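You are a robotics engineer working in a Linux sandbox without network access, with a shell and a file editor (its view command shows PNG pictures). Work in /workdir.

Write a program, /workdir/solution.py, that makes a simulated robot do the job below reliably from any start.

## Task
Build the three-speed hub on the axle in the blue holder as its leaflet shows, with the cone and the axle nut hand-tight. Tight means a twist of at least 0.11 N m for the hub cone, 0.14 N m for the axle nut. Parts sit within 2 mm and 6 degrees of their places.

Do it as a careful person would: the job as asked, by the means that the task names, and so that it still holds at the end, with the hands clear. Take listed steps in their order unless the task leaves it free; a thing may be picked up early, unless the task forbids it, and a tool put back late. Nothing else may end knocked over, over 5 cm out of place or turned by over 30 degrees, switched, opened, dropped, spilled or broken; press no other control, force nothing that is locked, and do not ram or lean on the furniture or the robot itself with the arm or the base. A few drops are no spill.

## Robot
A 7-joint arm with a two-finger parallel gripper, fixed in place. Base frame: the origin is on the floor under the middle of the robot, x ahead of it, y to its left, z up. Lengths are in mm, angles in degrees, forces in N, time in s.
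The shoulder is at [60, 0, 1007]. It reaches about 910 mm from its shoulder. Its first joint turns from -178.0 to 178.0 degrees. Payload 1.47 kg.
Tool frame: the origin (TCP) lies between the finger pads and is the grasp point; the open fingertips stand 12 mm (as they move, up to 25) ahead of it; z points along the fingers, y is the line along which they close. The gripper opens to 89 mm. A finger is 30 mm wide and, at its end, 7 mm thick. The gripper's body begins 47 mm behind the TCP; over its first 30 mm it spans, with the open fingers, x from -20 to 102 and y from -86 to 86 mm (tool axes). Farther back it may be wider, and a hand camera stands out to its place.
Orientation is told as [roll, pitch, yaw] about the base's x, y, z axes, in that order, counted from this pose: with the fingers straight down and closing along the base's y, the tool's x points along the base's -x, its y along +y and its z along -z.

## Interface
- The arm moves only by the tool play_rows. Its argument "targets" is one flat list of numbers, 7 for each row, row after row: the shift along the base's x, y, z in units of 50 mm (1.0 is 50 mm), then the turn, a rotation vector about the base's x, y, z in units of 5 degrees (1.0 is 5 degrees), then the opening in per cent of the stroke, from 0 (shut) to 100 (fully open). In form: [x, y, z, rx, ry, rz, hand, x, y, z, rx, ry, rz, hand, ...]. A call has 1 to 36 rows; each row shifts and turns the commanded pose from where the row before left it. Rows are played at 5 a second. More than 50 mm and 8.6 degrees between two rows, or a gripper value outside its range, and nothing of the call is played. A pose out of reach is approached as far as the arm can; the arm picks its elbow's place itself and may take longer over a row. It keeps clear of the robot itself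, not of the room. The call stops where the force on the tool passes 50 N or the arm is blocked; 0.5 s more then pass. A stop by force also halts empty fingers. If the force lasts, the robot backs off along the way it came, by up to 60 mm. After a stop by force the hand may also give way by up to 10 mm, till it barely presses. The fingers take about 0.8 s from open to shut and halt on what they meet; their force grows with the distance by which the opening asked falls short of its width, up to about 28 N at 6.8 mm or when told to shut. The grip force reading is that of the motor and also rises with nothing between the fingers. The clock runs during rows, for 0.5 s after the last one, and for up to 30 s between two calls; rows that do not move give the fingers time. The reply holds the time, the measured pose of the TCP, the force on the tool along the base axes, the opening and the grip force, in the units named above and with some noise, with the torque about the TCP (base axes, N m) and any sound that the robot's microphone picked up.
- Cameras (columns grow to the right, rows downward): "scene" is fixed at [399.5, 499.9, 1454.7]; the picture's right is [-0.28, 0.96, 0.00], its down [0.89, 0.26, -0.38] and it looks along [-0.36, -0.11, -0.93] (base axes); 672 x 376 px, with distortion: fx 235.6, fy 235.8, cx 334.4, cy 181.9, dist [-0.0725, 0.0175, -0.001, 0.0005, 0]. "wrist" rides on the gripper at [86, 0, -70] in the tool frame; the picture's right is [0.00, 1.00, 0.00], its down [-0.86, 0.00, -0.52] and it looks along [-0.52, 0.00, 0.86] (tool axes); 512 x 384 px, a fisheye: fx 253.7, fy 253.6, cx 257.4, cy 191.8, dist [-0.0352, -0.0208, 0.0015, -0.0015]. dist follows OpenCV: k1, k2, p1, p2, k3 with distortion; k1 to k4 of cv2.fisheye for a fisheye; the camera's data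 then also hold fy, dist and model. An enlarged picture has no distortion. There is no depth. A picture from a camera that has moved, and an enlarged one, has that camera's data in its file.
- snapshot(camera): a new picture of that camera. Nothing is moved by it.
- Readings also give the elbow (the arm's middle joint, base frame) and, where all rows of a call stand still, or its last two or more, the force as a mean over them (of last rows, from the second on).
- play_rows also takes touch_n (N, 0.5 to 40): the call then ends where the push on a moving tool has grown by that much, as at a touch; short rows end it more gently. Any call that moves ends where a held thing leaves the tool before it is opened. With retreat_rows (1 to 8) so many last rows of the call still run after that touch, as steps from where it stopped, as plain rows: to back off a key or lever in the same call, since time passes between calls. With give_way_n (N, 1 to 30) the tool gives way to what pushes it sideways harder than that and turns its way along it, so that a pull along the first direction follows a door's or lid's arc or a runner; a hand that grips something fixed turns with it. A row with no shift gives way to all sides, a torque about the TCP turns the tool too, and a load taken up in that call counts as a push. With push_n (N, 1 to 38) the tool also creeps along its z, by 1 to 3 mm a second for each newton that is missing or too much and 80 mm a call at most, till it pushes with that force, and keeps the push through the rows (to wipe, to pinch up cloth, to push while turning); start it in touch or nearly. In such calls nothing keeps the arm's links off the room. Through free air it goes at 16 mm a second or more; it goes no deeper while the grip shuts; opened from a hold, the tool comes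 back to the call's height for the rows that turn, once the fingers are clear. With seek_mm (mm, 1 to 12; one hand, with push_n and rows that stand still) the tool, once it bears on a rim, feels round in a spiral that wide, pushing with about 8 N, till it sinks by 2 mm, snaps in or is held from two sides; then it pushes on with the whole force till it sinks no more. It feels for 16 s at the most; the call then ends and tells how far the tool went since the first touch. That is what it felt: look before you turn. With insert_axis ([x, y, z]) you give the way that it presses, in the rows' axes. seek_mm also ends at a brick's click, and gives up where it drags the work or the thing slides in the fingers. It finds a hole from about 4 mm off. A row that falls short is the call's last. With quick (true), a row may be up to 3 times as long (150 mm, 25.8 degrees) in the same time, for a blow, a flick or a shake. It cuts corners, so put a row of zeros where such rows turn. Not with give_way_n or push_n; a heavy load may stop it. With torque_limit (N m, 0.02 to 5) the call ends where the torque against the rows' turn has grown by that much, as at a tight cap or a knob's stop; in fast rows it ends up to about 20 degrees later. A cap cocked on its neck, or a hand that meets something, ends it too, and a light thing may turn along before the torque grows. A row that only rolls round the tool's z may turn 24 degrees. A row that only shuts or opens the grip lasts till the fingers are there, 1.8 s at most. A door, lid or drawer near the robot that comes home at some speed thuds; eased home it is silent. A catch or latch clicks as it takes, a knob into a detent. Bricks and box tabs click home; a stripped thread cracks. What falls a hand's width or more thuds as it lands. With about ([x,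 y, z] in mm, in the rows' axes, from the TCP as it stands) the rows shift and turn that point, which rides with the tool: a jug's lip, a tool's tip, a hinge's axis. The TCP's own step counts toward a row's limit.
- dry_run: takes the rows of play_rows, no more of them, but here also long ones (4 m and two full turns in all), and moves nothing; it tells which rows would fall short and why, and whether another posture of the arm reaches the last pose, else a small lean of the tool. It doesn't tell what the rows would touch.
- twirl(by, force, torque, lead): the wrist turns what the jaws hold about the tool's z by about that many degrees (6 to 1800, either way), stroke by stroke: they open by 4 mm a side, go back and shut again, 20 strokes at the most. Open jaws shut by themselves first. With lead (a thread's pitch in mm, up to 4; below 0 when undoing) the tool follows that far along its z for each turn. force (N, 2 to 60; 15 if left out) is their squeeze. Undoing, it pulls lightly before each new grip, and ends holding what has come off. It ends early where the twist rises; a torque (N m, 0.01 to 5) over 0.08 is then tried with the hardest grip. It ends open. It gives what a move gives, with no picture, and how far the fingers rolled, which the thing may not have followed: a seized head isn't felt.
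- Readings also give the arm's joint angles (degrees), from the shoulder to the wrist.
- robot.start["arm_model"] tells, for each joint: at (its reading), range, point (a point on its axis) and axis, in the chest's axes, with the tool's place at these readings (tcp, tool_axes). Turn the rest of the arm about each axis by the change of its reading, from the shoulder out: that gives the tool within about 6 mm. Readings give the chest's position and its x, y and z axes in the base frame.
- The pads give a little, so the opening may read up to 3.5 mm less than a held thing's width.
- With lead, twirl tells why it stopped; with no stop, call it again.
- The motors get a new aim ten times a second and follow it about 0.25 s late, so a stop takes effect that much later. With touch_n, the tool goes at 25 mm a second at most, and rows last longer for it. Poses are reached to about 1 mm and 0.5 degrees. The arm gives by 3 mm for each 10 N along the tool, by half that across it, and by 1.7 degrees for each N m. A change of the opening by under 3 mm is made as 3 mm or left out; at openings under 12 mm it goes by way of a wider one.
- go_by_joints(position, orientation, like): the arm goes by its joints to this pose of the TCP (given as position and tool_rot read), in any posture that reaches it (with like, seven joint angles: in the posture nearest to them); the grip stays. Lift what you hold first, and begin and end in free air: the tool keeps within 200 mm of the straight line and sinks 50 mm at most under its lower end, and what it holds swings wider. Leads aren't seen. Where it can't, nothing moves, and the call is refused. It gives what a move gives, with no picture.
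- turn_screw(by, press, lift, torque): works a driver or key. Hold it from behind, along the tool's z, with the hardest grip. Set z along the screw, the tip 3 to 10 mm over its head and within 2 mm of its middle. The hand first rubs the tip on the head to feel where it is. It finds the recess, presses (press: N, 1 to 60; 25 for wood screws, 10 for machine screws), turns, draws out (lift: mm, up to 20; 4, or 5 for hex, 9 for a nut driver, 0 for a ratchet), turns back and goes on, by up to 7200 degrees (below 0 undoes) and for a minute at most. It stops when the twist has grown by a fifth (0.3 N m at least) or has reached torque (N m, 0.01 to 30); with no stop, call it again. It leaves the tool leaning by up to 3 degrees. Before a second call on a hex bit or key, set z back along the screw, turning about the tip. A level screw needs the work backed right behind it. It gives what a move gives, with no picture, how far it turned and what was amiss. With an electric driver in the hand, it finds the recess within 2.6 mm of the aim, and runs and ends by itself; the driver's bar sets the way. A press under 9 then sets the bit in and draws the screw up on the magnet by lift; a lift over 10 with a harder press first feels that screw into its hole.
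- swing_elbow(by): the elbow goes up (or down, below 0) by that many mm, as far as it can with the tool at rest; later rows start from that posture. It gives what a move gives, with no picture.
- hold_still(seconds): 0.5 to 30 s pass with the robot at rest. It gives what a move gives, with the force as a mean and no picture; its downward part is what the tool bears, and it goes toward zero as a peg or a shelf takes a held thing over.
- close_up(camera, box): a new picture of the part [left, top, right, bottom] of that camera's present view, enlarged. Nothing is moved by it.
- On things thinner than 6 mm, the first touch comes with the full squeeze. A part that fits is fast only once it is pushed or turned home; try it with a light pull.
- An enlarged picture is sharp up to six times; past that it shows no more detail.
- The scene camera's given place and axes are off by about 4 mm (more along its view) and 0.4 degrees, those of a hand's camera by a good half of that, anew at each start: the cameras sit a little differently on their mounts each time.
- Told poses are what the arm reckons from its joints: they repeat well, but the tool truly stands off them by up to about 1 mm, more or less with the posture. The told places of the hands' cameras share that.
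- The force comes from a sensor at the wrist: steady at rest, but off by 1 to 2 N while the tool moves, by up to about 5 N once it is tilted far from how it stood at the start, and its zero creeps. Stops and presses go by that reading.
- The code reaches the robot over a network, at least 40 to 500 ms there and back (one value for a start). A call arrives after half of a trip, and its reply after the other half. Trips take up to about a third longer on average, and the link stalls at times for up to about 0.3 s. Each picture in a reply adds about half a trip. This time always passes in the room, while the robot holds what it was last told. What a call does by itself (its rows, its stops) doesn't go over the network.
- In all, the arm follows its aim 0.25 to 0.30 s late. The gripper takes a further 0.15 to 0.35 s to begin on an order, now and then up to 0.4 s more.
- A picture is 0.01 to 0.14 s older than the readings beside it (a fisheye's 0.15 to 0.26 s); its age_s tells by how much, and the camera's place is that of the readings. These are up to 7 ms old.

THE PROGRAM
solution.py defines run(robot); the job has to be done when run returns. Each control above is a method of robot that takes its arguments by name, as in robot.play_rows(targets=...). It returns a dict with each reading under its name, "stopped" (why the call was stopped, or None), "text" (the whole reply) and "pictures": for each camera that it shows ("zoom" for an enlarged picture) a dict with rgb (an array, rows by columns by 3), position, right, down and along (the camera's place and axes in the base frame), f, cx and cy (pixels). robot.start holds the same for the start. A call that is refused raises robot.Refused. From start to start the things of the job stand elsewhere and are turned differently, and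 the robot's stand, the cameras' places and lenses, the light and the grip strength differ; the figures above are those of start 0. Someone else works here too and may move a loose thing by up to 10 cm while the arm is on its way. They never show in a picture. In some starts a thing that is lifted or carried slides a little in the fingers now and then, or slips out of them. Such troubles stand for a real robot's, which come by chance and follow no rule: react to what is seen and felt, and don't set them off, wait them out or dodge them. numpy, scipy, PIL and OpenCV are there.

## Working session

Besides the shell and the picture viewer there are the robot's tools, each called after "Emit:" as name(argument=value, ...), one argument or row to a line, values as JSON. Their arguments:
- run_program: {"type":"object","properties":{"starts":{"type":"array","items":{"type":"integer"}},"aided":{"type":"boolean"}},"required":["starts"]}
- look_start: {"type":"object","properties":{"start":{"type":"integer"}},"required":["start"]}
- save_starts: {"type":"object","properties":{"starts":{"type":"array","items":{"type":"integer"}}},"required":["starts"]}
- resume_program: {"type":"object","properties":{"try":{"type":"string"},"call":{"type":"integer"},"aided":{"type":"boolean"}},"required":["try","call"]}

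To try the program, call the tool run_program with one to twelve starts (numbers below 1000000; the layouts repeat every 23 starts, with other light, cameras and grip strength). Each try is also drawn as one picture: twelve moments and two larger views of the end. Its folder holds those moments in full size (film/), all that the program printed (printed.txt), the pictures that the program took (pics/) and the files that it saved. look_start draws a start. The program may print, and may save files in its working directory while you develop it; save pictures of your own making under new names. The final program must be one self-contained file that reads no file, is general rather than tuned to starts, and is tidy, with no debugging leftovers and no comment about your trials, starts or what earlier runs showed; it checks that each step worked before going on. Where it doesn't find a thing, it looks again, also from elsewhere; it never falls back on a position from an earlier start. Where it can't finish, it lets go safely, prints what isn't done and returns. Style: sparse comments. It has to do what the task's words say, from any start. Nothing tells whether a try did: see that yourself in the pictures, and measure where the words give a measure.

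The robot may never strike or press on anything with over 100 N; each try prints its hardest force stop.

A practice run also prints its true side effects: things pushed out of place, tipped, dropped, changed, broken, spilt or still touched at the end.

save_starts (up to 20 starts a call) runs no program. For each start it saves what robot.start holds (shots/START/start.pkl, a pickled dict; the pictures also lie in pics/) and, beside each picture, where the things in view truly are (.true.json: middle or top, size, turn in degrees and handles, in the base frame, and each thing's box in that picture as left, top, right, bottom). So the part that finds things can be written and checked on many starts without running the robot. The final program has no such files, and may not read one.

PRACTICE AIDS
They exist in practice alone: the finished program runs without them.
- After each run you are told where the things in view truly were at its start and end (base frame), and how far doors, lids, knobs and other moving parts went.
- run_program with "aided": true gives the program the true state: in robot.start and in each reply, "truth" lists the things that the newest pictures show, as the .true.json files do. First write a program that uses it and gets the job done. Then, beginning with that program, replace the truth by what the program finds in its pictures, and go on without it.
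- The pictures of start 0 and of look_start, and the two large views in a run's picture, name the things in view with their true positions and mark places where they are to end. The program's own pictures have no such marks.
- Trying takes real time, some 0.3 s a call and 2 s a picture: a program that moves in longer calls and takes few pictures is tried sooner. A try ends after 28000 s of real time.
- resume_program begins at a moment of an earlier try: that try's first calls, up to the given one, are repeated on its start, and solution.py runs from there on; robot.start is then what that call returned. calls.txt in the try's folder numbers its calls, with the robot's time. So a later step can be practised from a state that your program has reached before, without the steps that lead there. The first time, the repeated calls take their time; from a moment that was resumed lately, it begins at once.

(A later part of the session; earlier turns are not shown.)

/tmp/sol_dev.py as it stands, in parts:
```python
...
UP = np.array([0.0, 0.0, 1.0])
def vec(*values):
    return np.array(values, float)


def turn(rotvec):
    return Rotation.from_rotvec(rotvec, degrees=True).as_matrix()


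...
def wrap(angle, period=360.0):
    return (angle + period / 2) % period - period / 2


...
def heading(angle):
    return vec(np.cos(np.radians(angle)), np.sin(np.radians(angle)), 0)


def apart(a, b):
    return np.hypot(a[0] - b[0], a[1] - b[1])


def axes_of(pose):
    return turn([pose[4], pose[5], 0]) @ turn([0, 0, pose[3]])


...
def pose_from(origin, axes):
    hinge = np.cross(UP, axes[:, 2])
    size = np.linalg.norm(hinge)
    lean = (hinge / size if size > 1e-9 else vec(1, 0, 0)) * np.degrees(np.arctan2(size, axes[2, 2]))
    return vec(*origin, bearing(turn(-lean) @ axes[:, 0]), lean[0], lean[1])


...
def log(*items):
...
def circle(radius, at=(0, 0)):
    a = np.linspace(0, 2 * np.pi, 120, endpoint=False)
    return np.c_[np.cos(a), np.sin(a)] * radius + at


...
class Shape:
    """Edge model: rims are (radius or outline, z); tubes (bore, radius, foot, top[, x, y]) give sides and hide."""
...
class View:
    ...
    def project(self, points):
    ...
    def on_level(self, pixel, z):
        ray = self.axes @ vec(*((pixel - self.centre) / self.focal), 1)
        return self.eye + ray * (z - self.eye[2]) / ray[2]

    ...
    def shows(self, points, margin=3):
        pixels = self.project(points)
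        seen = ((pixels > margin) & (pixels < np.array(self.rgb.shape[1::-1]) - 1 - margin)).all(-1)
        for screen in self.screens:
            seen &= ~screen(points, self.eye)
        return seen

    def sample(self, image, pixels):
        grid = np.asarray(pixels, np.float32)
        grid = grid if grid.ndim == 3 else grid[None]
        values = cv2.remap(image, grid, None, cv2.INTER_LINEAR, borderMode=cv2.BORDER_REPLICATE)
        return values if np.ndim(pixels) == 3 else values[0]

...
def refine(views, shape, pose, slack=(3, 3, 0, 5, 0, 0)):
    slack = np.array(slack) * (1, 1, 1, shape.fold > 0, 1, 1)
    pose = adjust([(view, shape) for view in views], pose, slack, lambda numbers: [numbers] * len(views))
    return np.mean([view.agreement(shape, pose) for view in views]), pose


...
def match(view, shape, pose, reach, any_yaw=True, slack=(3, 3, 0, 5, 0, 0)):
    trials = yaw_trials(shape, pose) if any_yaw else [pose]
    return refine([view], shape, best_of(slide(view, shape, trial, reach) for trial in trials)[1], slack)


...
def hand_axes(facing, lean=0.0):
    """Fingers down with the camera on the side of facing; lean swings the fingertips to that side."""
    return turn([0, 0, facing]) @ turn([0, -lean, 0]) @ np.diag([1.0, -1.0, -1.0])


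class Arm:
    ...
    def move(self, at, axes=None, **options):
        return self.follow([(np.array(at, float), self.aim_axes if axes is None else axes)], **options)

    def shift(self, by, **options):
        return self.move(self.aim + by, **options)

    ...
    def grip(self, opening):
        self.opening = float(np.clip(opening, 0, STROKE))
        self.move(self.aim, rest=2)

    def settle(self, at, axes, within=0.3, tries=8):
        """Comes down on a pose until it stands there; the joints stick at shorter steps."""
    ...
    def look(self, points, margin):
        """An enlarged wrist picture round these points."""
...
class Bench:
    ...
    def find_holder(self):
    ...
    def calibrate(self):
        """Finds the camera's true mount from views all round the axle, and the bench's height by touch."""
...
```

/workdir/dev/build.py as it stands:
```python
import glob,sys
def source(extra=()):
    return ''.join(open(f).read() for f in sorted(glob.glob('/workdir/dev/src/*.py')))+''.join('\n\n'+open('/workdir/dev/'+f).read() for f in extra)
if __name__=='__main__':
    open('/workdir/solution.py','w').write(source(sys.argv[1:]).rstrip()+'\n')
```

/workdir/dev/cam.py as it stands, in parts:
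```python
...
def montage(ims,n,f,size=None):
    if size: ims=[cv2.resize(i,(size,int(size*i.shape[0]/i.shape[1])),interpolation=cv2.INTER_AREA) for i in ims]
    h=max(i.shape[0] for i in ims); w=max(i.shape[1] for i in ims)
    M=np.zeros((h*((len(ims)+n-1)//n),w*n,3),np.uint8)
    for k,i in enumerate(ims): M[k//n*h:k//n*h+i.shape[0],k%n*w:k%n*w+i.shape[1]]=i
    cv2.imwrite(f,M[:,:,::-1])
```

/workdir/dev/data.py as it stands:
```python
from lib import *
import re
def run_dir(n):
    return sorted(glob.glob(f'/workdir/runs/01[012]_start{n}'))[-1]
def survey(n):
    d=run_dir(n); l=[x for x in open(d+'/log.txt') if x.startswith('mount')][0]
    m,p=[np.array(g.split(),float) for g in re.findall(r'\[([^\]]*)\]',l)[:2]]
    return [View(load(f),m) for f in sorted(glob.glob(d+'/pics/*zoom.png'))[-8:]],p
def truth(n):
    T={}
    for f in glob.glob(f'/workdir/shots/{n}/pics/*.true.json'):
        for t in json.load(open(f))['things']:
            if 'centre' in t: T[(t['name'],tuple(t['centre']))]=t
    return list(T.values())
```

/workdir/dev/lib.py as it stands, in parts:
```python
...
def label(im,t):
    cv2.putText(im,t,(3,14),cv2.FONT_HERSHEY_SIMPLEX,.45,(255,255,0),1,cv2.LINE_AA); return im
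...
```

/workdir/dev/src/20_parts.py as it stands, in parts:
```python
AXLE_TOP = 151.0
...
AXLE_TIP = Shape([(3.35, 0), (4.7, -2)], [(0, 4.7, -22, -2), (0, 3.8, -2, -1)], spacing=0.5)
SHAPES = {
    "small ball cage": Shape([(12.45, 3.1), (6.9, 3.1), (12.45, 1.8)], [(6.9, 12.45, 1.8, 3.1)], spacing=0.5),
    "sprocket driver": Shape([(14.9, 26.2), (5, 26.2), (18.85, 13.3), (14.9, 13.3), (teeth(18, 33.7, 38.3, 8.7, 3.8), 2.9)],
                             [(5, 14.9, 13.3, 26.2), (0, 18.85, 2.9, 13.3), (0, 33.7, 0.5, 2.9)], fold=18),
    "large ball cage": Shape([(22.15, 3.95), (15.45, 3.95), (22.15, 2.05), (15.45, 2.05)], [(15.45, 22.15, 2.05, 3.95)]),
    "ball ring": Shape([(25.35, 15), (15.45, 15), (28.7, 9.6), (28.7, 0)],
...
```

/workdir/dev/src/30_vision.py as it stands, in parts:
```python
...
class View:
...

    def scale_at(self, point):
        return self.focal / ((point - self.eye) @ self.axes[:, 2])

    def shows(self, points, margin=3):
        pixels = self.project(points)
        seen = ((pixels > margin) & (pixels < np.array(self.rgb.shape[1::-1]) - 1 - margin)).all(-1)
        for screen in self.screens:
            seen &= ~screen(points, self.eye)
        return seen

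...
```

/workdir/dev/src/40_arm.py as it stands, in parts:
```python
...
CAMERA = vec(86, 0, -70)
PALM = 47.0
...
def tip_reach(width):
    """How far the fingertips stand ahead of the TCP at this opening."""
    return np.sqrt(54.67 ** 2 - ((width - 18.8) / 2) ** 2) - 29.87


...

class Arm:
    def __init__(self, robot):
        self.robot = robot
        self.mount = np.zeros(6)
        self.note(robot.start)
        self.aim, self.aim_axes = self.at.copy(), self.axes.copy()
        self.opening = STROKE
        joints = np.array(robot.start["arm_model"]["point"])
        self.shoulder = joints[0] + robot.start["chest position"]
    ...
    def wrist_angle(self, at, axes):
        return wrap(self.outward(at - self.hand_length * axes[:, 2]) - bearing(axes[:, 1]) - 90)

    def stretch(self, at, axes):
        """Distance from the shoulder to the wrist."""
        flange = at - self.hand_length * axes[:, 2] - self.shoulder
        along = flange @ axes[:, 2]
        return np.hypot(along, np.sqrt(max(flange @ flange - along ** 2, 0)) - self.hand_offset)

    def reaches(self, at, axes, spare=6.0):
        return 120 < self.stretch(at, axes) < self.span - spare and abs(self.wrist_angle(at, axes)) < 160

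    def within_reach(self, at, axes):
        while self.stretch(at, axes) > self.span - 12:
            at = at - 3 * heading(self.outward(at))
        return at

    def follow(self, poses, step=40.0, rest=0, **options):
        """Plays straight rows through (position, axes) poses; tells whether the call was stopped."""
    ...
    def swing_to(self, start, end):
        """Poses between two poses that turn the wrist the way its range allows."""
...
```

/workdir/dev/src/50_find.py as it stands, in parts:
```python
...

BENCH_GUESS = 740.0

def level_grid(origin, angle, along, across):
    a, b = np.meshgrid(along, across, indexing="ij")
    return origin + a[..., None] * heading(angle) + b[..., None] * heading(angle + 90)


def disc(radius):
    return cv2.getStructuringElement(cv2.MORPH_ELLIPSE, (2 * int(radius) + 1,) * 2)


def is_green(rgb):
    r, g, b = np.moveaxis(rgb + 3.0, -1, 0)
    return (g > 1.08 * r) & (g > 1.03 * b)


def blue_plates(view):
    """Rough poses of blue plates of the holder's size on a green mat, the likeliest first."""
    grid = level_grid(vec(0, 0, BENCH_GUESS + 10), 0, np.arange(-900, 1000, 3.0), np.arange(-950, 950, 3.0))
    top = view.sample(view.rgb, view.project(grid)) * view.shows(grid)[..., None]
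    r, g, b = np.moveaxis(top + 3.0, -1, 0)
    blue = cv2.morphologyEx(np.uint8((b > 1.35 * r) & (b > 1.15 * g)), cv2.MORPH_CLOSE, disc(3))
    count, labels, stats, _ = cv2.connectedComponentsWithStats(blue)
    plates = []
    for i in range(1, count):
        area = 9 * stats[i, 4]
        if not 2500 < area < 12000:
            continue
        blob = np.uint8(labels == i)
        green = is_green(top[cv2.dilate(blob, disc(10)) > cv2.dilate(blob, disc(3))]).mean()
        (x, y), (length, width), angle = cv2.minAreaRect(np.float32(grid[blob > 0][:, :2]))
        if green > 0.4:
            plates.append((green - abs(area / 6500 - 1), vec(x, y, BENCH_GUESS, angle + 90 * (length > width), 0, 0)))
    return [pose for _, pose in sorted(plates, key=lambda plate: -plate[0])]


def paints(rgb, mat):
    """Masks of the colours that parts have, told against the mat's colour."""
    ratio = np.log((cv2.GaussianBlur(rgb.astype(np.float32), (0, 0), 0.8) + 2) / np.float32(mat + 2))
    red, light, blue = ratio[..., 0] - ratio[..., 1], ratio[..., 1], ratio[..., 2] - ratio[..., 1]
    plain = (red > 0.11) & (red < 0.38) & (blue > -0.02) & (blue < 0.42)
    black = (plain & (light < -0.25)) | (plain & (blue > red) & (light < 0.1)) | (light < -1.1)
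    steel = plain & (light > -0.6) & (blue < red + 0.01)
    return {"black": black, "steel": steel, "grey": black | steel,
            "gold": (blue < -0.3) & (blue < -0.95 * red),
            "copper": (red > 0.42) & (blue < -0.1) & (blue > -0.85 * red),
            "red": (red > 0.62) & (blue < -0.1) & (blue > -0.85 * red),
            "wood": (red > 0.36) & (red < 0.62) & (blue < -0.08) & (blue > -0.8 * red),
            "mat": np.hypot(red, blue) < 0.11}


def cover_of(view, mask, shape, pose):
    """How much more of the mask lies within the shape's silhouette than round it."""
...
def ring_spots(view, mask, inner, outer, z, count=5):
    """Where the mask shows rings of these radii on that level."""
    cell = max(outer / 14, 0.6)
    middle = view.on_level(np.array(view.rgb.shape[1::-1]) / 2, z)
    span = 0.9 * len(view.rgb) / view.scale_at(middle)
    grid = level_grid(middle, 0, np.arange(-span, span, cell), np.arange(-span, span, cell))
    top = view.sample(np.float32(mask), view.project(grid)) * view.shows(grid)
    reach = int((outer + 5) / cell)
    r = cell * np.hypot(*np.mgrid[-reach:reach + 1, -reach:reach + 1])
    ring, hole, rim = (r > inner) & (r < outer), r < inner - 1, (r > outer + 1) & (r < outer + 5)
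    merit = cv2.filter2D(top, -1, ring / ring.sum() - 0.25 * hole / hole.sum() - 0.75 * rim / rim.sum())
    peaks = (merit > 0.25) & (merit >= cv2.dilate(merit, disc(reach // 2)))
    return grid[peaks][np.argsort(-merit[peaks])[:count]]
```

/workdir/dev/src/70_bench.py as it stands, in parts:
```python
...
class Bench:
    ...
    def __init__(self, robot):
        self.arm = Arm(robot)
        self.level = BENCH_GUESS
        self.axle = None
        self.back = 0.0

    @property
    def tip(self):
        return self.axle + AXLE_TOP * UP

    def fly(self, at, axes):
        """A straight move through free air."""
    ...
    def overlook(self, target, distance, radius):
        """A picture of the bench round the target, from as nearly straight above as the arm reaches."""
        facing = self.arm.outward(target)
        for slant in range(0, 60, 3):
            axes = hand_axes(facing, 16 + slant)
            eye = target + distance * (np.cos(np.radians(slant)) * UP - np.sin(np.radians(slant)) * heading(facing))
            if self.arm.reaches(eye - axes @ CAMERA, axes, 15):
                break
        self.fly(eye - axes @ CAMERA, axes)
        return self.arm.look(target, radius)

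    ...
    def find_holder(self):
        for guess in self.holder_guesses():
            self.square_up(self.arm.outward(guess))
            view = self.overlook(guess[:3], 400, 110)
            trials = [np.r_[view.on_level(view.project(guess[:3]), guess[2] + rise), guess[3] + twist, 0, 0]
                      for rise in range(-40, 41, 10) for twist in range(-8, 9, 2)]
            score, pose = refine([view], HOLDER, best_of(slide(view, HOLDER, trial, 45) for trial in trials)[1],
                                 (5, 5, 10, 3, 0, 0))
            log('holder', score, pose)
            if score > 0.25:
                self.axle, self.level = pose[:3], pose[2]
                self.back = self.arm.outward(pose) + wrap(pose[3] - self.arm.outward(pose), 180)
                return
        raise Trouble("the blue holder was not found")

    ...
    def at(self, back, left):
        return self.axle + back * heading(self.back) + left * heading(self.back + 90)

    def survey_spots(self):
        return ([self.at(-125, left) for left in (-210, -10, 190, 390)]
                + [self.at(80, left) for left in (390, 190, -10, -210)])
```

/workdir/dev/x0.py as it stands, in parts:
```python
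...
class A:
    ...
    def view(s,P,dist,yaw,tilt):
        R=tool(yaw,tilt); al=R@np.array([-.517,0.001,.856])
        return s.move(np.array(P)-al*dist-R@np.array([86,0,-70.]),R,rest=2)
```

```bash
cd /workdir/dev; cat >> src/20_parts.py <<'E'
# Colour, the ring that it shows (inner, outer, z), least agreement of edges and of colour.
LOOKS = {
    "hub shell": ("steel", (5, 36, 55), 0.42, 0.35),
    "sprocket driver": ("grey", (5, 36, 3), 0.36, 0.5),
    "ball ring": ("steel", (15.5, 28, 12), 0.46, 0.5),
    "planet carrier": ("steel", (5, 24.7, 4), 0.44, 0.6),
    "gear ring": ("black", (22, 25.5, 11), 0.39, 0.3),
    "large ball cage": ("gold", (15.5, 22, 4), 0.38, 0.17),
    "carrier cover": ("steel", (5, 20.3, 3), 0.48, 0.6),
    "sliding clutch": ("black", (5, 13, 7.8), 0.3, 0.25),
    "small ball cage": ("gold", (7, 12.5, 3), 0.34, 0.15),
    "hub cone": ("black", (3, 11.4, 12), 0.5, 0.5),
    "thrust washer": ("red", (5, 11, 2), 0.5, 0.6),
    "lock washer": ("steel", (5, 10, 2), 0.58, 0.6),
    "axle nut": ("steel", (5, 9, 7.7), 0.47, 0.38),
    "clutch sleeve": ("copper", (5, 7.5, 11), 0.53, 0.25),
    "sun gear": ("black", (4, 8, 7), 0.18, 0.33),
    "planet gear": ("gold", (2.3, 7, 9), 0.15, 0.5),
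}

# Width at which it is held, height of the fingertips over its foot, lean of the hand.
HOLDS = {
    "small ball cage": (25, -2.5, 28),
    "sprocket driver": (30, 14.5, 28),
    "large ball cage": (44.3, 0.2, 28),
    "ball ring": (57.5, 1.5, 28),
    "clutch sleeve": (15, 1.5, 28),
    "sliding clutch": (28, 1, 28),
    "planet carrier": (49.5, 0.2, 28),
    "sun gear": (15.5, 1.5, 28),
    "planet gear": (14.3, 1.5, 28),
    "gear ring": (50, 1.5, 28),
    "carrier cover": (20, 3.6, 28),
    "thrust washer": (22, -2.5, 28),
    "hub shell": (36, 58, 28),
    "hub cone": (22.7, 5, 0),
    "lock washer": (20, -2.5, 28),
    "axle nut": (17, 1.5, 0),
}
PEG_TOP = 19.0
ON_PEGS = ("small ball cage", "thrust washer", "lock washer")


class Part:
    def __init__(self, name, pose, score=0.0):
        self.name, self.pose, self.score = name, pose, score
        self.shape = SHAPES[name]

    @property
    def middle(self):
        return self.pose[:3] + axes_of(self.pose)[:, 2] * self.shape.height / 2

    def in_view(self, view, margin):
        return view.shows(self.middle + np.c_[circle(self.shape.radius + margin), np.zeros(120)]).all()

    def hides(self, points, eye):
        axes = axes_of(self.pose)
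        solid = Shape([(1, 0)], [(0, self.shape.radius, 0, self.shape.height)])
        return solid.hides((points.reshape(-1, 3) - self.pose[:3]) @ axes, (eye - self.pose[:3]) @ axes).reshape(points.shape[:-1])


E
cat >> src/50_find.py <<'E'
def parts_in(view, mat, level, names=LOOKS):
    """The upright parts that a picture of the bench shows."""
    masks, found = paints(view.rgb, mat), []
    for name in names:
        paint, (inner, outer, z), least_edges, least_cover = LOOKS[name]
        for spot in ring_spots(view, masks[paint], inner, outer, level + z):
            part = Part(name, np.r_[spot - z * UP, 0, 0, 0])
            around = view.project(spot + np.c_[circle(outer + 5), np.zeros(120)])
            if name in ON_PEGS and view.sample(np.float32(masks["wood"]), around).mean() > 0.4:
                part.pose[:3] = view.on_level(view.project(spot), level + PEG_TOP + z) - z * UP
            if (not part.in_view(view, 1) or cover_of(view, masks[paint], part.shape, part.pose) < least_cover
                    or any(other.shape.radius > outer + 12 and other.hides(spot, view.eye) for other in found)):
                continue
            edges, part.pose = match(view, part.shape, part.pose, 3)
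            cover = cover_of(view, masks[paint], part.shape, part.pose)
            if edges > least_edges and cover > least_cover:
                part.score = edges + cover / 2
                found.append(part)
    return distinct(found)


def distinct(parts):
    kept = []
    for part in sorted(parts, key=lambda part: -part.score):
        if all(apart(part.pose, other.pose) > max(part.shape.radius, other.shape.radius) + 2 for other in kept):
            kept.append(part)
    return kept


def mat_colour(view):
    return np.median(view.rgb[is_green(view.rgb)], axis=0)


E
cat > x3.py <<'E'
from data import *
import collections
NEED=collections.Counter({k:{'planet gear':3,'small ball cage':2}.get(k,1) for k in SHAPES})
for n in map(int,sys.argv[1:]):
    V,p=survey(n); t0=time.time(); T=truth(n); A=[]
    solid=Shape([(1,0)],[(0,30,0,30),(0,13,0,50),(0,6,0,152)])
    for v in V:
        v.screens.append(lambda P,e: solid.hides(P.reshape(-1,3)-p[:3],e-p[:3]).reshape(P.shape[:-1]) if P.size<20000 else False&(P[...,0]>0))
        A+=parts_in(v,mat_colour(v),p[2])
    A=distinct(A); C=collections.Counter(a.name for a in A)
    loc=lambda q:((q[:3]-p[:3])@turn([0,0,p[3]]))[:2].round()
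    print(n,round(time.time()-t0,1),'missing',dict(NEED-C),'extra',[(a.name,round(float(a.score),2),*loc(a.pose).tolist()) for a in A if (C-NEED)[a.name]],'off',[t['name'] for t in T if t['name'] in SHAPES and not any(a.name==t['name'] and apart(a.pose,t['centre'])<3 for a in A)])
E
export OMP_NUM_THREADS=1; python3 x3.py $(seq 0 11) >/tmp/o1 & python3 x3.py $(seq 12 22) > /tmp/o2; wait; cat /tmp/o1 /tmp/o2
```

```text
0 12.6 missing {} extra [('thrust washer', 1.1, -185.0, 180.0), ('thrust washer', 0.98, -20.0, 451.0), ('sun gear', 0.66, 58.0, 120.0), ('sun gear', 0.44, -110.0, 506.0)] off []
1 13.6 missing {} extra [('thrust washer', 1.11, -138.0, 156.0), ('thrust washer', 0.98, -22.0, 451.0), ('sun gear', 0.7, -63.0, -65.0), ('sun gear', 0.44, -112.0, 505.0)] off []
2 14.1 missing {} extra [('thrust washer', 1.09, -174.0, 112.0), ('thrust washer', 0.98, -23.0, 451.0), ('sun gear', 0.68, -66.0, 291.0), ('sun gear', 0.46, -112.0, 505.0)] off []
3 12.5 missing {} extra [('thrust washer', 1.09, -150.0, 152.0), ('thrust washer', 0.96, -18.0, 449.0), ('sun gear', 0.74, -82.0, 198.0), ('small ball cage', 0.73, -147.0, 243.0), ('small ball cage', 0.7, -149.0, 198.0), ('sun gear', 0.43, -108.0, 506.0), ('small ball cage', 0.43, 89.0, 525.0)] off []
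4 13.1 missing {} extra [('thrust washer', 1.1, -167.0, 185.0), ('thrust washer', 0.95, -17.0, 450.0), ('sun gear', 0.73, -56.0, 311.0), ('sun gear', 0.43, -107.0, 506.0)] off []
5 13.1 missing {} extra [('sun gear', 0.67, -61.0, 122.0), ('sun gear', 0.46, -108.0, 507.0)] off ['planet carrier']
6 13.4 missing {} extra [('thrust washer', 1.13, -185.0, 127.0), ('thrust washer', 0.98, -19.0, 449.0), ('sun gear', 0.7, 79.0, 85.0), ('sun gear', 0.43, -109.0, 505.0)] off []
7 12.9 missing {} extra [('thrust washer', 1.11, -154.0, 182.0), ('thrust washer', 1.0, -22.0, 451.0), ('sun gear', 0.68, -155.0, 358.0), ('sun gear', 0.45, -111.0, 505.0)] off []
8 13.5 missing {} extra [('thrust washer', 1.12, -168.0, 154.0), ('thrust washer', 1.04, -21.0, 450.0), ('sun gear', 0.78, -113.0, 153.0), ('sun gear', 0.42, -110.0, 506.0)] off []
9 12.0 missing {} extra [('thrust washer', 1.09, -162.0, 115.0), ('thrust washer', 1.0, -19.0, 451.0), ('sun gear', 0.58, -52.0, 326.0), ('sun gear', 0.44, -109.0, 507.0)] off []
10 13.5 missing {} extra [('thrust washer', 1.13, -173.0, 179.0), ('thrust washer', 0.99, -18.0, 450.0), ('sun gear', 0.61, -88.0, -3.0), ('sun gear', 0.44, -108.0, 506.0)] off []
11 13.6 missing {} extra [('thrust washer', 1.11, -119.0, 133.0), ('thrust washer', 1.01, -20.0, 451.0), ('sun gear', 0.74, -76.0, 299.0), ('sun gear', 0.39, -110.0, 504.0)] off []
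12 12.6 missing {} extra [('thrust washer', 1.13, -170.0, 171.0), ('thrust washer', 1.03, -16.0, 451.0), ('sun gear', 0.75, 84.0, 182.0), ('sun gear', 0.46, -105.0, 506.0)] off ['sun gear']
13 13.3 missing {'small ball cage': 2} extra [] off ['small ball cage', 'small ball cage']
14 12.7 missing {} extra [('thrust washer', 1.1, -176.0, 173.0), ('thrust washer', 0.96, -17.0, 448.0)] off []
15 13.0 missing {} extra [('thrust washer', 1.11, -134.0, 148.0), ('thrust washer', 0.95, -24.0, 451.0), ('sun gear', 0.66, -59.0, 319.0), ('sun gear', 0.46, -111.0, 505.0)] off ['sun gear', 'thrust washer']
16 12.8 missing {} extra [('thrust washer', 1.12, -141.0, 199.0), ('thrust washer', 1.0, -19.0, 450.0), ('sun gear', 0.65, 87.0, 62.0), ('sun gear', 0.42, -109.0, 507.0)] off []
17 12.4 missing {} extra [('thrust washer', 1.14, -191.0, 93.0), ('thrust washer', 0.93, -22.0, 450.0), ('sun gear', 0.67, -83.0, 104.0), ('sun gear', 0.46, -112.0, 505.0)] off []
18 13.4 missing {} extra [('thrust washer', 1.15, -172.0, 136.0), ('thrust washer', 0.94, -17.0, 449.0), ('sun gear', 0.52, -119.0, 17.0), ('sun gear', 0.43, -106.0, 504.0)] off []
19 12.9 missing {} extra [('thrust washer', 1.12, -179.0, 165.0), ('thrust washer', 1.01, -19.0, 451.0), ('sun gear', 0.73, -162.0, 355.0), ('sun gear', 0.42, -109.0, 506.0)] off []
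20 13.7 missing {} extra [('thrust washer', 1.1, -116.0, 147.0), ('thrust washer', 0.96, -20.0, 450.0), ('sun gear', 0.67, -115.0, -61.0), ('sun gear', 0.46, -109.0, 507.0)] off []
21 11.9 missing {} extra [('thrust washer', 1.12, -160.0, 111.0), ('thrust washer', 1.02, -20.0, 451.0), ('sun gear', 0.7, 40.0, 95.0), ('sun gear', 0.43, -111.0, 505.0)] off []
22 13.3 missing {} extra [('thrust washer', 1.12, -109.0, 146.0), ('thrust washer', 1.0, -24.0, 452.0), ('sun gear', 0.74, -84.0, 10.0), ('sun gear', 0.44, -114.0, 503.0)] off []
```

```bash
cd /workdir/dev; cat > x4.py <<'E'
from data import *
ims=[]
for n in (13,3):
  V,p=survey(n)
  for v in V:
    P=paints(v.rgb,mat_colour(v))
    for t in truth(n):
        if t['name']=='small ball cage' and v.shows(vec(*t['centre']),30):
            sh=SHAPES[t['name']]; s,q=match(v,sh,vec(*t['centre'][:2],p[2]+19,0,0,0),3)
            print(n,s,cover_of(v,P['gold'],sh,q),ring_spots(v,P['gold'],7,12.5,p[2]+22)[:,:2].round().tolist(),q[:2])
            u,w=v.project(q[:3]).astype(int); c=lambda a:a[max(w-40,0):w+40,max(u-40,0):u+40]
            ims+=[c(v.rgb),c(np.dstack([P['gold'],P['wood'],P['steel']]).astype('u1')*255)]
montage(ims[:12],6,'/tmp/a.png',200)
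E
python3 x4.py
```

```text
13 0.4203028082847595 0.19049130380153656 [] [477.14 388.53]
13 0.3960556983947754 0.15051734447479248 [] [481.69 341.15]
3 0.5552421808242798 0.35876530408859253 [[440.0, 382.0], [441.0, 427.0]] [441.89 428.24]
3 0.5091739892959595 0.3879055678844452 [[440.0, 382.0], [441.0, 427.0]] [439.79 382.14]
3 0.4800006151199341 0.32815393805503845 [[443.0, 428.0]] [442.11 428.16]
```

View /tmp/a.png

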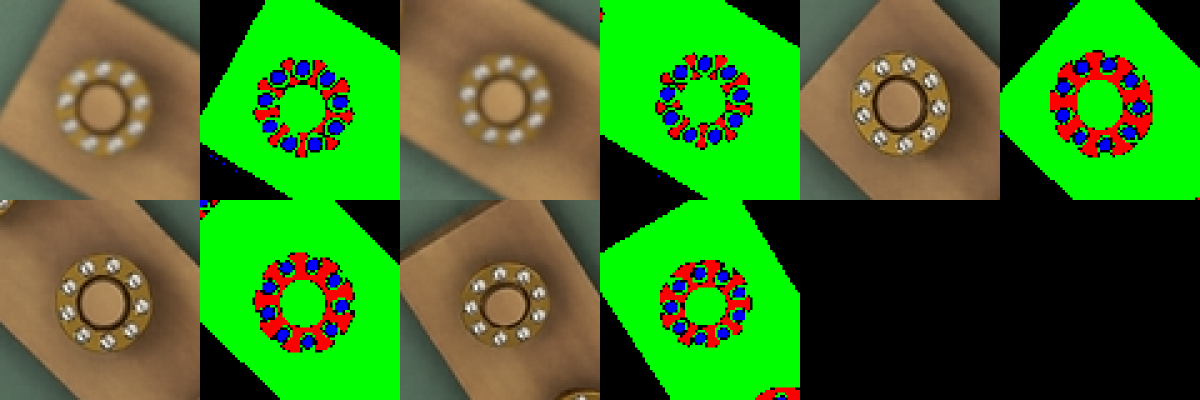

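```bash
cd /workdir/dev; python3 - <<'E'
s=open('src/50_find.py').read()
s=s.replace("def paints(rgb, mat):","def paints(rgb, mat, scale):")
s=s.replace('''    return {"black": black, "steel": steel, "grey": black | steel,
            "gold": (blue < -0.3) & (blue < -0.95 * red),
''','''    gold = (blue < -0.3) & (blue < -0.95 * red)
    near_gold, near_steel = (cv2.dilate(np.uint8(mask), disc(reach * scale + 0.5)) > 0
                             for mask, reach in ((gold, 1.5), (steel, 2.5)))
    return {"black": black, "steel": steel, "grey": black | steel, "gold": gold, "balls": near_gold & near_steel,
''')
s=s.replace("masks, found = paints(view.rgb, mat), []","masks, found = paints(view.rgb, mat, view.scale_at(view.middle_on(level))), []")
s=s.replace("middle = view.on_level(np.array(view.rgb.shape[1::-1]) / 2, z)","middle = view.middle_on(z)")
s=s.replace("view.project(grid)) * view.shows(grid)\n","view.project(grid)) * view.frames(grid)\n")
open('src/50_find.py','w').write(s)
s=open('src/30_vision.py').read()
s=s.replace('''    def scale_at(''','''    def middle_on(self, z):
        return self.on_level(np.array(self.rgb.shape[1::-1]) / 2, z)

    def scale_at(''')
s=s.replace('''    def shows(self, points, margin=3):
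        pixels = self.project(points)
        seen = ((pixels > margin) & (pixels < np.array(self.rgb.shape[1::-1]) - 1 - margin)).all(-1)
''','''    def frames(self, points):
        pixels = self.project(points)
        return ((pixels > 3) & (pixels < np.array(self.rgb.shape[1::-1]) - 4)).all(-1)

    def shows(self, points):
        seen = self.frames(points)
''')
open('src/30_vision.py','w').write(s)
s=open('src/20_parts.py').read()
s=s.replace('("gold", (15.5, 22, 4), 0.38, 0.17)','("balls", (15.5, 22, 4), 0.33, 0.3)').replace('("gold", (7, 12.5, 3), 0.34, 0.15)','("balls", (7, 12.5, 3), 0.26, 0.3)')
i=s.index("    def hides(self, points, eye):\n        axes")
s=s[:i].rstrip()+'''


def screen_of(pose, *tubes):
    """A test for the points that these tubes hide from an eye."""
    solid, axes = Shape([(1, 0)], tubes), axes_of(pose)
    return lambda points, eye: solid.hides((points - pose[:3]) @ axes, (eye - pose[:3]) @ axes)


'''
open('src/20_parts.py','w').write(s)
s=open('src/50_find.py').read()
s=s.replace('''            if (not part.in_view(view, 1) or cover_of(view, masks[paint], part.shape, part.pose) < least_cover
                    or any(other.shape.radius > outer + 12 and other.hides(spot, view.eye) for other in found)):
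''','''            if (any(apart(other.pose, spot) < other.shape.radius > outer + 10 for other in found)
                    or not part.in_view(view, 1) or cover_of(view, masks[paint], part.shape, part.pose) < least_cover):
''')
open('src/50_find.py','w').write(s)

s=open('src/40_arm.py').read()
s=s.replace('''class Arm:''','''def hand_points(width):
    """Points that fill the fingers, their links, the body and the camera, in the tool's frame."""
    tip, half = tip_reach(width), width / 2
    boxes = [((-15, half, tip - 8), (15, half + 7, tip), 3.5), ((-15, half, -25), (15, half + 16, tip - 8), 6),
             ((-15, half, -75), (15, 54 + 0.38 * width, -25), 9), ((-27, 0, -80), (30, 52, -PALM), 9),
             ((-58, 0, -120), (-30, 18, -81), 9), ((30, 0, -120), (108, 16, -64), 9), ((-45, 0, -290), (45, 52, -80), 15)]
    points = np.vstack([np.stack(np.meshgrid(*[np.linspace(a, b, int((b - a) / step) + 2) for a, b in zip(low, high)]),
                                 -1).reshape(-1, 3) for low, high, step in boxes])
    return np.vstack([points, points * (1, -1, 1)])


class Arm:''')
s=s.replace('''    def stretch(self, at, axes):
        """Distance from the shoulder to the wrist."""
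        flange = at - self.hand_length * axes[:, 2] - self.shoulder
        along = flange @ axes[:, 2]
        return np.hypot(along, np.sqrt(max(flange @ flange - along ** 2, 0)) - self.hand_offset)

    def reaches(self, at, axes, spare=6.0):
        return 120 < self.stretch(at, axes) < self.span - spare and abs(self.wrist_angle(at, axes)) < 160
''','''    def wrist(self, at, axes):
        flange = at - self.hand_length * axes[:, 2]
        inward = np.cross(axes[:, 2], np.cross(self.shoulder - flange, axes[:, 2]))
        return flange + self.hand_offset * inward / (np.linalg.norm(inward) + 1e-6)

    def stretch(self, at, axes):
        return np.linalg.norm(self.wrist(at, axes) - self.shoulder)

    def reaches(self, at, axes, spare=6.0):
        return (apart(self.wrist(at, axes), self.shoulder) > 190 and self.stretch(at, axes) < self.span - spare
                and abs(self.wrist_angle(at, axes)) < 160)

    def forearm_points(self, at, axes):
        wrist = self.wrist(at, axes)
        way = (self.shoulder - wrist) / self.stretch(at, axes)
        underside = [55 * (np.cross(way, UP) * np.sin(a) - UP * np.cos(a)) for a in np.linspace(-1.5, 1.5, 13)]
        return (wrist + np.arange(-50, 200, 12)[:, None, None] * way + underside).reshape(-1, 3)
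''')
open('src/40_arm.py','w').write(s)

s=open('src/70_bench.py').read()
s=s.replace('''        self.back = 0.0
''','''        self.back = 0.0
        self.mat = None
        self.fixtures = None
        self.loose = []
        self.stack = []
''')
s=s.replace('''            if self.arm.reaches(eye - axes @ CAMERA, axes, 15):
                break
        self.fly(eye - axes @ CAMERA, axes)
''','''            if self.arm.stretch(eye - axes @ CAMERA, axes) < self.arm.span - 15:
                break
        (self.fly if self.fixtures is None else self.travel)(eye - axes @ CAMERA, axes)
''')
s=s.replace('''                self.axle, self.level = pose[:3], pose[2]
''','''                self.axle, self.level, self.mat = pose[:3], pose[2], mat_colour(view)
''')
s=s.rstrip()+'''

    def local(self, points):
        return (points - self.axle) @ turn([0, 0, self.back])

    def hub_tubes(self):
        return [(0, 6, 0, AXLE_TOP), (0, 13, 0, 50), (0, 30, 0, 30)] + [
            (0, part.shape.radius + apart(part.pose, self.axle), 0, part.pose[2] + part.shape.height - self.level)
            for part in self.stack]

    def parts_seen(self, view, names=LOOKS):
        view.screens.append(screen_of(np.r_[self.axle, 0, 0, 0], *self.hub_tubes()))
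        mat = mat_colour(view) if is_green(view.rgb).mean() > 0.15 else self.mat
        return [part for part in parts_in(view, mat, self.level, names) if self.local(part.pose[:3])[1] < ZONE_END]

    def survey(self):
        views = [self.overlook(spot, 390, 150) for spot in self.survey_spots()]
        self.loose = distinct([part for view in views for part in self.parts_seen(view)])
        self.fixtures = fixture_heights(views, level_grid(self.axle, self.back, MAP_BACK, MAP_LEFT))
        for part in self.loose: log('loose', part.name, part.score, part.pose)

    def heights(self, margin, skip=None):
        """A map of how high things stand, each made wider by the margin."""
        heights = self.fixtures.copy()
        columns = [(self.axle, radius, top) for _, radius, _, top in self.hub_tubes()]
        columns += [(part.middle, part.shape.radius, 2 * part.middle[2] - part.pose[2] - self.level)
                    for part in self.loose if part is not skip]
        for centre, radius, top in columns:
            back, left, _ = self.local(centre)
            within = np.hypot(MAP_BACK[:, None] - back, MAP_LEFT - left) < radius + 1
            heights[within] = np.maximum(heights[within], top)
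        return cv2.dilate(heights, disc(margin / MAP_CELL))

    def headroom(self, heights, body, at, axes):
        """How far the hand (body, in the tool's frame) and the forearm stay over whatever stands on the bench."""
        points = self.local(np.vstack([body @ axes.T + at, self.arm.forearm_points(at, axes)]))
        cells = np.rint((points[:, :2] - (MAP_BACK[0], MAP_LEFT[0])) / MAP_CELL).astype(int)
        under = heights[tuple(np.clip(cells, 0, np.array(heights.shape) - 1).T)]
        return np.min(points[:, 2] - under, where=under > 0, initial=99)

    def travel(self, at, axes, load=np.zeros((0, 3))):
        """Goes up as far as needed to pass over everything, across and down."""
        arm, heights = self.arm, self.heights(10)
        body = np.vstack([hand_points(arm.width), hand_points(max(arm.opening, arm.width)), load])
        for cruise in np.arange(min(arm.aim[2], at[2]), self.level + 420, 20):
            start, end = ((arm.within_reach(np.r_[p[:2], cruise], a) if cruise > p[2] + 1 else p, a)
                          for p, a in ((arm.aim, arm.aim_axes), (at, axes)))
            path = [start] + arm.swing_to(start, end)
            if all(self.headroom(heights, body, *pose) > 8 for pose in path):
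                break
        log('travel', cruise - self.level, at)
        arm.follow(path[:-1])
        if end[0] is not at:
            self.fly(*end)
        self.fly(at, axes)


'''
open('src/70_bench.py','w').write(s)
E
cat >> src/50_find.py <<'E'
def fixture_heights(views, grid):
    """Heights over the map of what is no loose part: leaflets, boards, the holder and the other job's things."""
    seen, bare, wood = (np.zeros(grid.shape[:2], bool) for _ in range(3))
    for view in views:
        masks, pixels, framed = paints(view.rgb, mat_colour(view), 1), view.project(grid), view.frames(grid)
        seen |= framed
        bare |= framed & (view.sample(np.float32(masks["mat"]), pixels) > 0.5)
        wood |= framed & (view.sample(np.float32(masks["wood"]), pixels) > 0.5)
    back, left = np.meshgrid(MAP_BACK, MAP_LEFT, indexing="ij")
    leaflets = cv2.morphologyEx(np.uint8(~bare & (back > 90) & (left > MAT_END)), cv2.MORPH_OPEN, np.ones((45, 45)))
    heights = np.minimum(2.3 * MAP_CELL * np.cumsum(np.maximum.accumulate(leaflets, 0), 0), 350)
    wood = cv2.morphologyEx(cv2.morphologyEx(np.uint8(wood & ~bare), cv2.MORPH_OPEN, disc(2)), cv2.MORPH_CLOSE, disc(9))
    for area, height in ((wood > 0, BOARD_TOP), ((abs(back) < 35) & (abs(left) < 49), 12),
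                         ((left > ZONE_END) | (left < MAT_END), 50)):
        heights[area] = np.maximum(heights[area], height)
    return np.float32(heights)


E
sed -i 's/^BENCH_GUESS = 740.0/BENCH_GUESS = 740.0\nBOARD_TOP = 13.0\nMAT_END, ZONE_END = -345.0, 415.0\nMAP_CELL = 2.0\nMAP_BACK, MAP_LEFT = np.arange(-300, 420, MAP_CELL), np.arange(-440, 600, MAP_CELL)/' src/50_find.py
cat > x2.py <<'E'
from data import *
ims=[]
for n in range(23):
    V,p=survey(n)
    h=fixture_heights(V,level_grid(p[:3],p[3],MAP_BACK,MAP_LEFT))
    im=cv2.applyColorMap(np.uint8(np.sqrt(h/350)*255),cv2.COLORMAP_VIRIDIS)[:,:,::-1].copy()
    for t in truth(n):
        l=(vec(*t['centre'])-p[:3])@turn([0,0,p[3]]); cv2.circle(im,(int((l[1]+440)/2),int((l[0]+300)/2)),int(min(t['size'][:2])/4),(255,0,0),1)
    ims.append(label(im[::-1,::-1].copy(),str(n)))
montage(ims,6,'/tmp/a.png',280)
E
python3 x2.py
```

```text
(no output)
```

View /tmp/a.png

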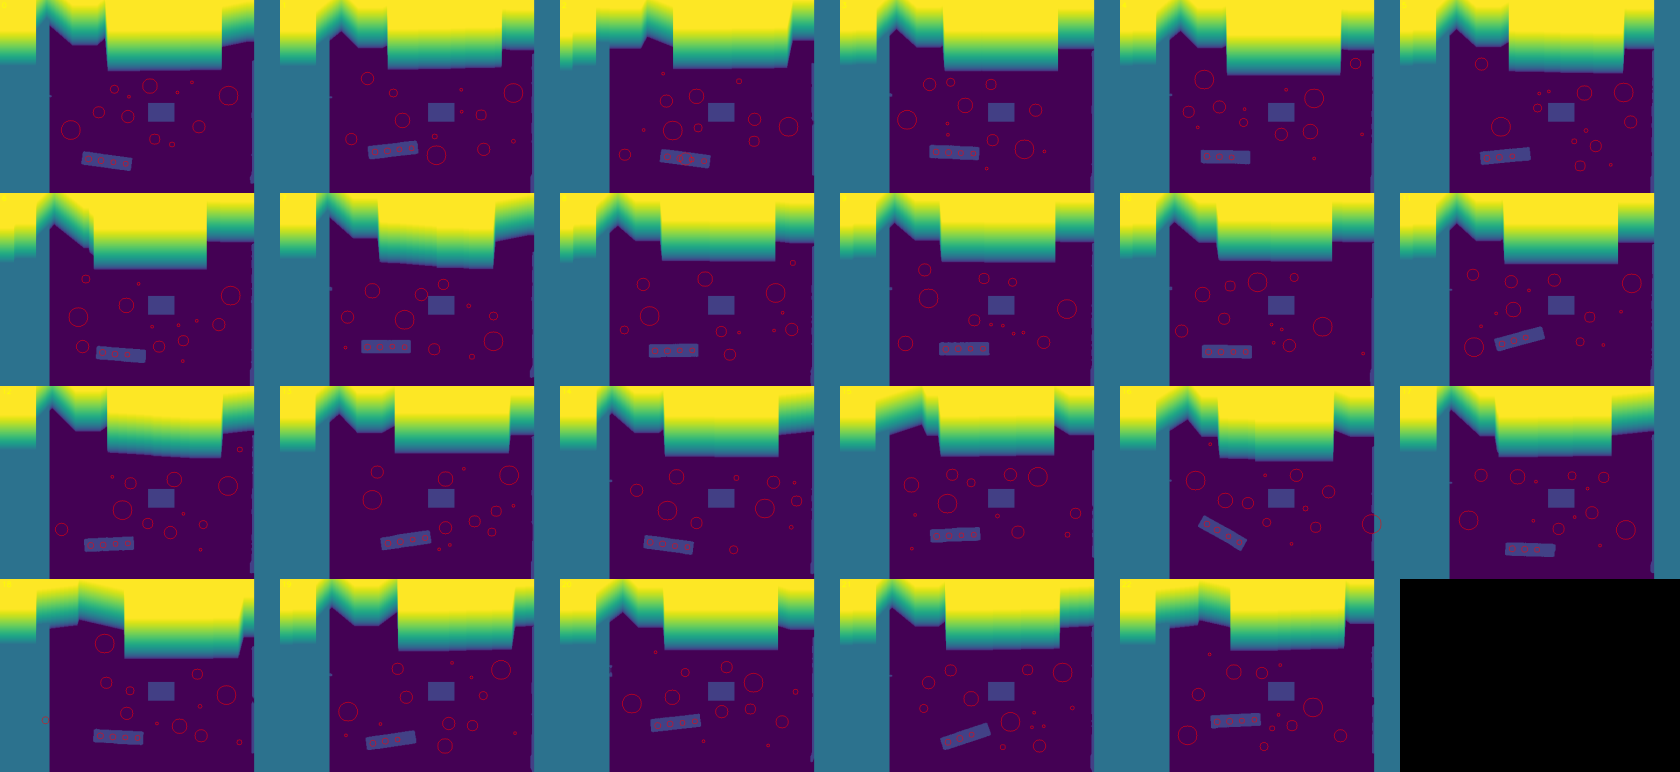

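```bash
cd /workdir/dev; python3 - <<'E'
s=open('src/20_parts.py').read()
i=s.index("# Width at which"); j=s.index("PEG_TOP")
s=s[:i]+'''# Width at which it is held; heights over its foot of the fingers' lowest corner and of their edge at the grip.
HOLDS = {
    "small ball cage": (25, -2.5, -0.8),
    "sprocket driver": (30, 14.5, 17),
    "large ball cage": (44.3, 0.2, 0.8),
    "ball ring": (57.5, 1.2, 3),
    "clutch sleeve": (15, 1.2, 3),
    "sliding clutch": (33.8, 0.8, 2),
    "planet carrier": (49.5, 0.2, 0.7),
    "sun gear": (15.5, 1, 2.5),
    "planet gear": (14.3, 1, 2.5),
    "gear ring": (50, 1.2, 3),
    "carrier cover": (20, 3.7, 4.8),
    "thrust washer": (22, -3.5, -1.8),
    "hub shell": (36, 58, 59.5),
    "hub cone": (22.7, 5, 6.5),
    "lock washer": (20, -3.5, -1.8),
    "axle nut": (17, 1, 2.2),
}
'''+s[j:]
open('src/20_parts.py','w').write(s)
s=open('src/50_find.py').read()
s=s.replace("(left < MAT_END), 50)","(left < MAT_END - 60), 50)").replace("seen, bare, wood = (np.zeros(grid.shape[:2], bool) for _ in range(3))","bare, wood = np.zeros((2, *grid.shape[:2]), bool)").replace("        seen |= framed\n","")
open('src/50_find.py','w').write(s)
E
cat > src/80_hand.py <<'E'
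# ---- Handling ----

LEAN = 28.0


def grasp_pose(part, facing, lean):
    width, corner, edge = HOLDS[part.name]
    axes = hand_axes(facing, lean)
    ahead = min(15, (edge - corner) / np.tan(np.radians(lean) + 1e-6))
    return part.pose[:3] + corner * UP - ahead * heading(facing) - axes @ (-15, 0, tip_reach(width)), axes


class Handler(Bench):
    """Picks parts up, carries them and puts them down."""

    def __init__(self, robot):
        super().__init__(robot)
        self.held = None
        self.grasp = None

    def hold(self, part):
        self.held = part
        self.grasp = (part.pose[:3] - self.arm.at) @ self.arm.axes, self.arm.axes.T @ axes_of(part.pose)

    def held_pose(self):
        return pose_from(self.arm.at + self.arm.axes @ self.grasp[0], self.arm.axes @ self.grasp[1])

    def load(self):
        rings = np.vstack([circle(self.held.shape.radius * k)[::4] for k in (0.3, 0.65, 1)])
        return np.c_[rings, np.zeros(len(rings))] @ self.grasp[1].T + self.grasp[0]

    def plan_grasp(self, part, leans, wanted):
        """The facing and lean from which the hand takes the part with the most room about it."""
        outward = self.arm.outward(part.pose)
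        facings = {"sliding clutch": part.pose[3] + np.arange(0, 360, 90),
                   "axle nut": part.pose[3] + np.arange(30, 360, 60)}.get(part.name, outward + np.arange(-150, 151, 10))
        body = hand_points(HOLDS[part.name][0] + 9)
        maps = [(self.heights(margin, part), cost) for margin, cost in ((14, 0), (8, 30), (4, 90), (2, 200), (0, 400))]
        options = []
        for facing in facings:
            for lean in leans:
                at, axes = grasp_pose(part, facing, lean)
                if self.arm.reaches(at, axes, 8) and self.arm.reaches(at + 40 * UP, axes, 8):
                    cramp = next((cost for heights, cost in maps if self.headroom(heights, body, at, axes) > 1.5), None)
                    if cramp is not None:
                        strain = max(0, self.arm.stretch(at, axes) - self.arm.span + 25)
                        options.append((cramp + abs(wrap(facing - outward)) + 4 * abs(lean - wanted) + 2 * strain, facing, lean))
        log('plan', part.name, min(options, default=None))
        return min(options)[1:] if options else None

    def pick(self, part, facing, lean):
        arm, width = self.arm, HOLDS[part.name][0]
        arm.opening = width + 24
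        at, axes = grasp_pose(part, facing, lean)
        self.travel(at + 40 * UP, axes)
        view = arm.look(part.middle, part.shape.radius + 12)
        score, part.pose = match(view, part.shape, part.pose, 6)
        log('near', part.name, score, part.pose)
        at, axes = grasp_pose(part, facing, lean)
        arm.opening = width + 9
        arm.move(at + 25 * UP, axes, rest=2)
        arm.move(at + 4 * UP, axes, step=5, touch_n=4)
        arm.move(at, axes, step=1, touch_n=3, rest=1)
        log('down', arm.at - at, arm.stopped, arm.force)
        arm.grip(width - 9)
        log('shut', arm.width, arm.reply['grip_force'], arm.force, arm.at - at)
        self.hold(part)
        self.grasp[0][1] = 0
        self.loose.remove(part)
        arm.shift(25 * UP, step=8)
        log('lifted', arm.width, arm.force, arm.stopped)


E
cat > t_a.py <<'E'
ORDER=["small ball cage","sprocket driver","large ball cage","ball ring","clutch sleeve","sliding clutch","planet carrier"]
def run(robot):
    b=Handler(robot); arm=b.arm; b.find_holder(); b.calibrate(); b.survey()
    for name in ORDER:
        part=max((p for p in b.loose if p.name==name),key=lambda p:p.score)
        facing,lean=b.plan_grasp(part,range(24,66,4),28)
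        b.pick(part,facing,lean)
        facing=arm.outward(b.axle); axes=hand_axes(facing,lean)
        b.travel(b.tip+8*UP-(part.shape.radius+22)*heading(facing)-axes@b.grasp[0],axes,b.load())
        p0=b.held_pose()
        view=arm.look([b.tip,p0[:3]-part.shape.radius*heading(facing)+part.shape.height*UP],12)
        s,part.pose=match(view,part.shape,p0,4,False)
        s2,tip=match(view,AXLE_TIP,np.r_[b.tip,0,0,0],4)
        log('inhand',s,part.pose-p0,'tilt',*refine([view],part.shape,part.pose,(3,3,0,5,5,1)),'tip',s2,tip[:3]-b.tip,arm.width)
        b.hold(part)
        at=tip[:3]-axes@b.grasp[0]
        arm.move(at+8*UP); arm.settle(at+3*UP,axes)
        arm.move(at-10*UP,step=1.5,touch_n=4)
        log('entry',arm.at-at,arm.stopped,arm.force)
        if not arm.stopped:
            arm.move(at-115*UP,step=3,touch_n=4)
        log('seat',name,b.held_pose()[:3]-b.axle,arm.at-at,arm.stopped,arm.force,arm.width)
        arm.look(b.held_pose()[:3],part.shape.radius+15)
        arm.grip(arm.width+8)
        arm.move(at+8*UP,step=20)
        b.fly(b.tip+10*UP-10*heading(facing),hand_axes(facing))
        arm.look(b.axle+70*UP,45)
E
python3 build.py t_a.py
```

```text
(no output)
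```

Emit:
run_program(
  starts=[6],
)

```text
start 6: the program ran to its end; ended at 391 s after 198 calls; force stops 0; side effects: none; picture: runs/013_start6/film.png
truly, at the start (base frame, mm): small ball cage middle [362.0, 403.0, 761.0], turned -94.0 degrees; sprocket driver middle [494.0, 493.0, 753.0], turned 12.0 degrees; large ball cage middle [386.0, 193.0, 743.0], turned -82.0 degrees; ball ring middle [539.0, 315.0, 747.0], turned 139.0 degrees; clutch sleeve middle [483.0, 54.0, 745.0], turned 73.0 degrees; sliding clutch middle [636.0, 466.0, 744.0], turned -93.0 degrees; planet carrier middle [385.0, 478.0, 751.0], turned 64.0 degrees; sun gear middle [619.0, 271.0, 744.0], turned -4.0 degrees; planet gear middle [465.0, 121.0, 744.0], turned -59.0 degrees; planet gear middle [459.0, 219.0, 744.0], turned -132.0 degrees; planet gear middle [332.0, 104.0, 744.0], turned -125.0 degrees; gear ring middle [468.0, -28.0, 746.0], turned 75.0 degrees; carrier cover middle [408.0, 103.0, 745.0], turned -130.0 degrees; thrust washer middle [355.0, 311.0, 760.0], turned -94.0 degrees; hub shell middle [576.0, -72.0, 774.0], turned -136.0 degrees; small ball cage middle [358.0, 357.0, 761.0], turned -94.0 degrees
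truly, at the end (base frame, mm): sprocket driver middle [540.0, 185.0, 795.0], turned -16.0 degrees; large ball cage middle [540.0, 185.0, 798.0], turned -100.0 degrees; ball ring middle [537.0, 319.0, 747.0], turned 135.0 degrees; sliding clutch middle [540.0, 186.0, 822.0], turned -69.0 degrees; planet carrier middle [540.0, 185.0, 838.0], turned 29.0 degrees; sun gear middle [619.0, 271.0, 744.0], turned -4.0 degrees; planet gear middle [465.0, 121.0, 744.0], turned -59.0 degrees; planet gear middle [459.0, 219.0, 744.0], turned -132.0 degrees; planet gear middle [332.0, 104.0, 744.0], turned -125.0 degrees; gear ring middle [468.0, -28.0, 746.0], turned 75.0 degrees; carrier cover middle [408.0, 103.0, 745.0], turned -130.0 degrees; thrust washer middle [355.0, 311.0, 760.0], turned -94.0 degrees; hub shell middle [576.0, -72.0, 774.0], turned -136.0 degrees; small ball cage middle [358.0, 357.0, 761.0], turned -94.0 degrees; lock washer middle [351.0, 265.0, 760.0], turned -94.0 degrees; hub cone middle [400.0, 33.0, 747.0], turned -132.0 degrees
```

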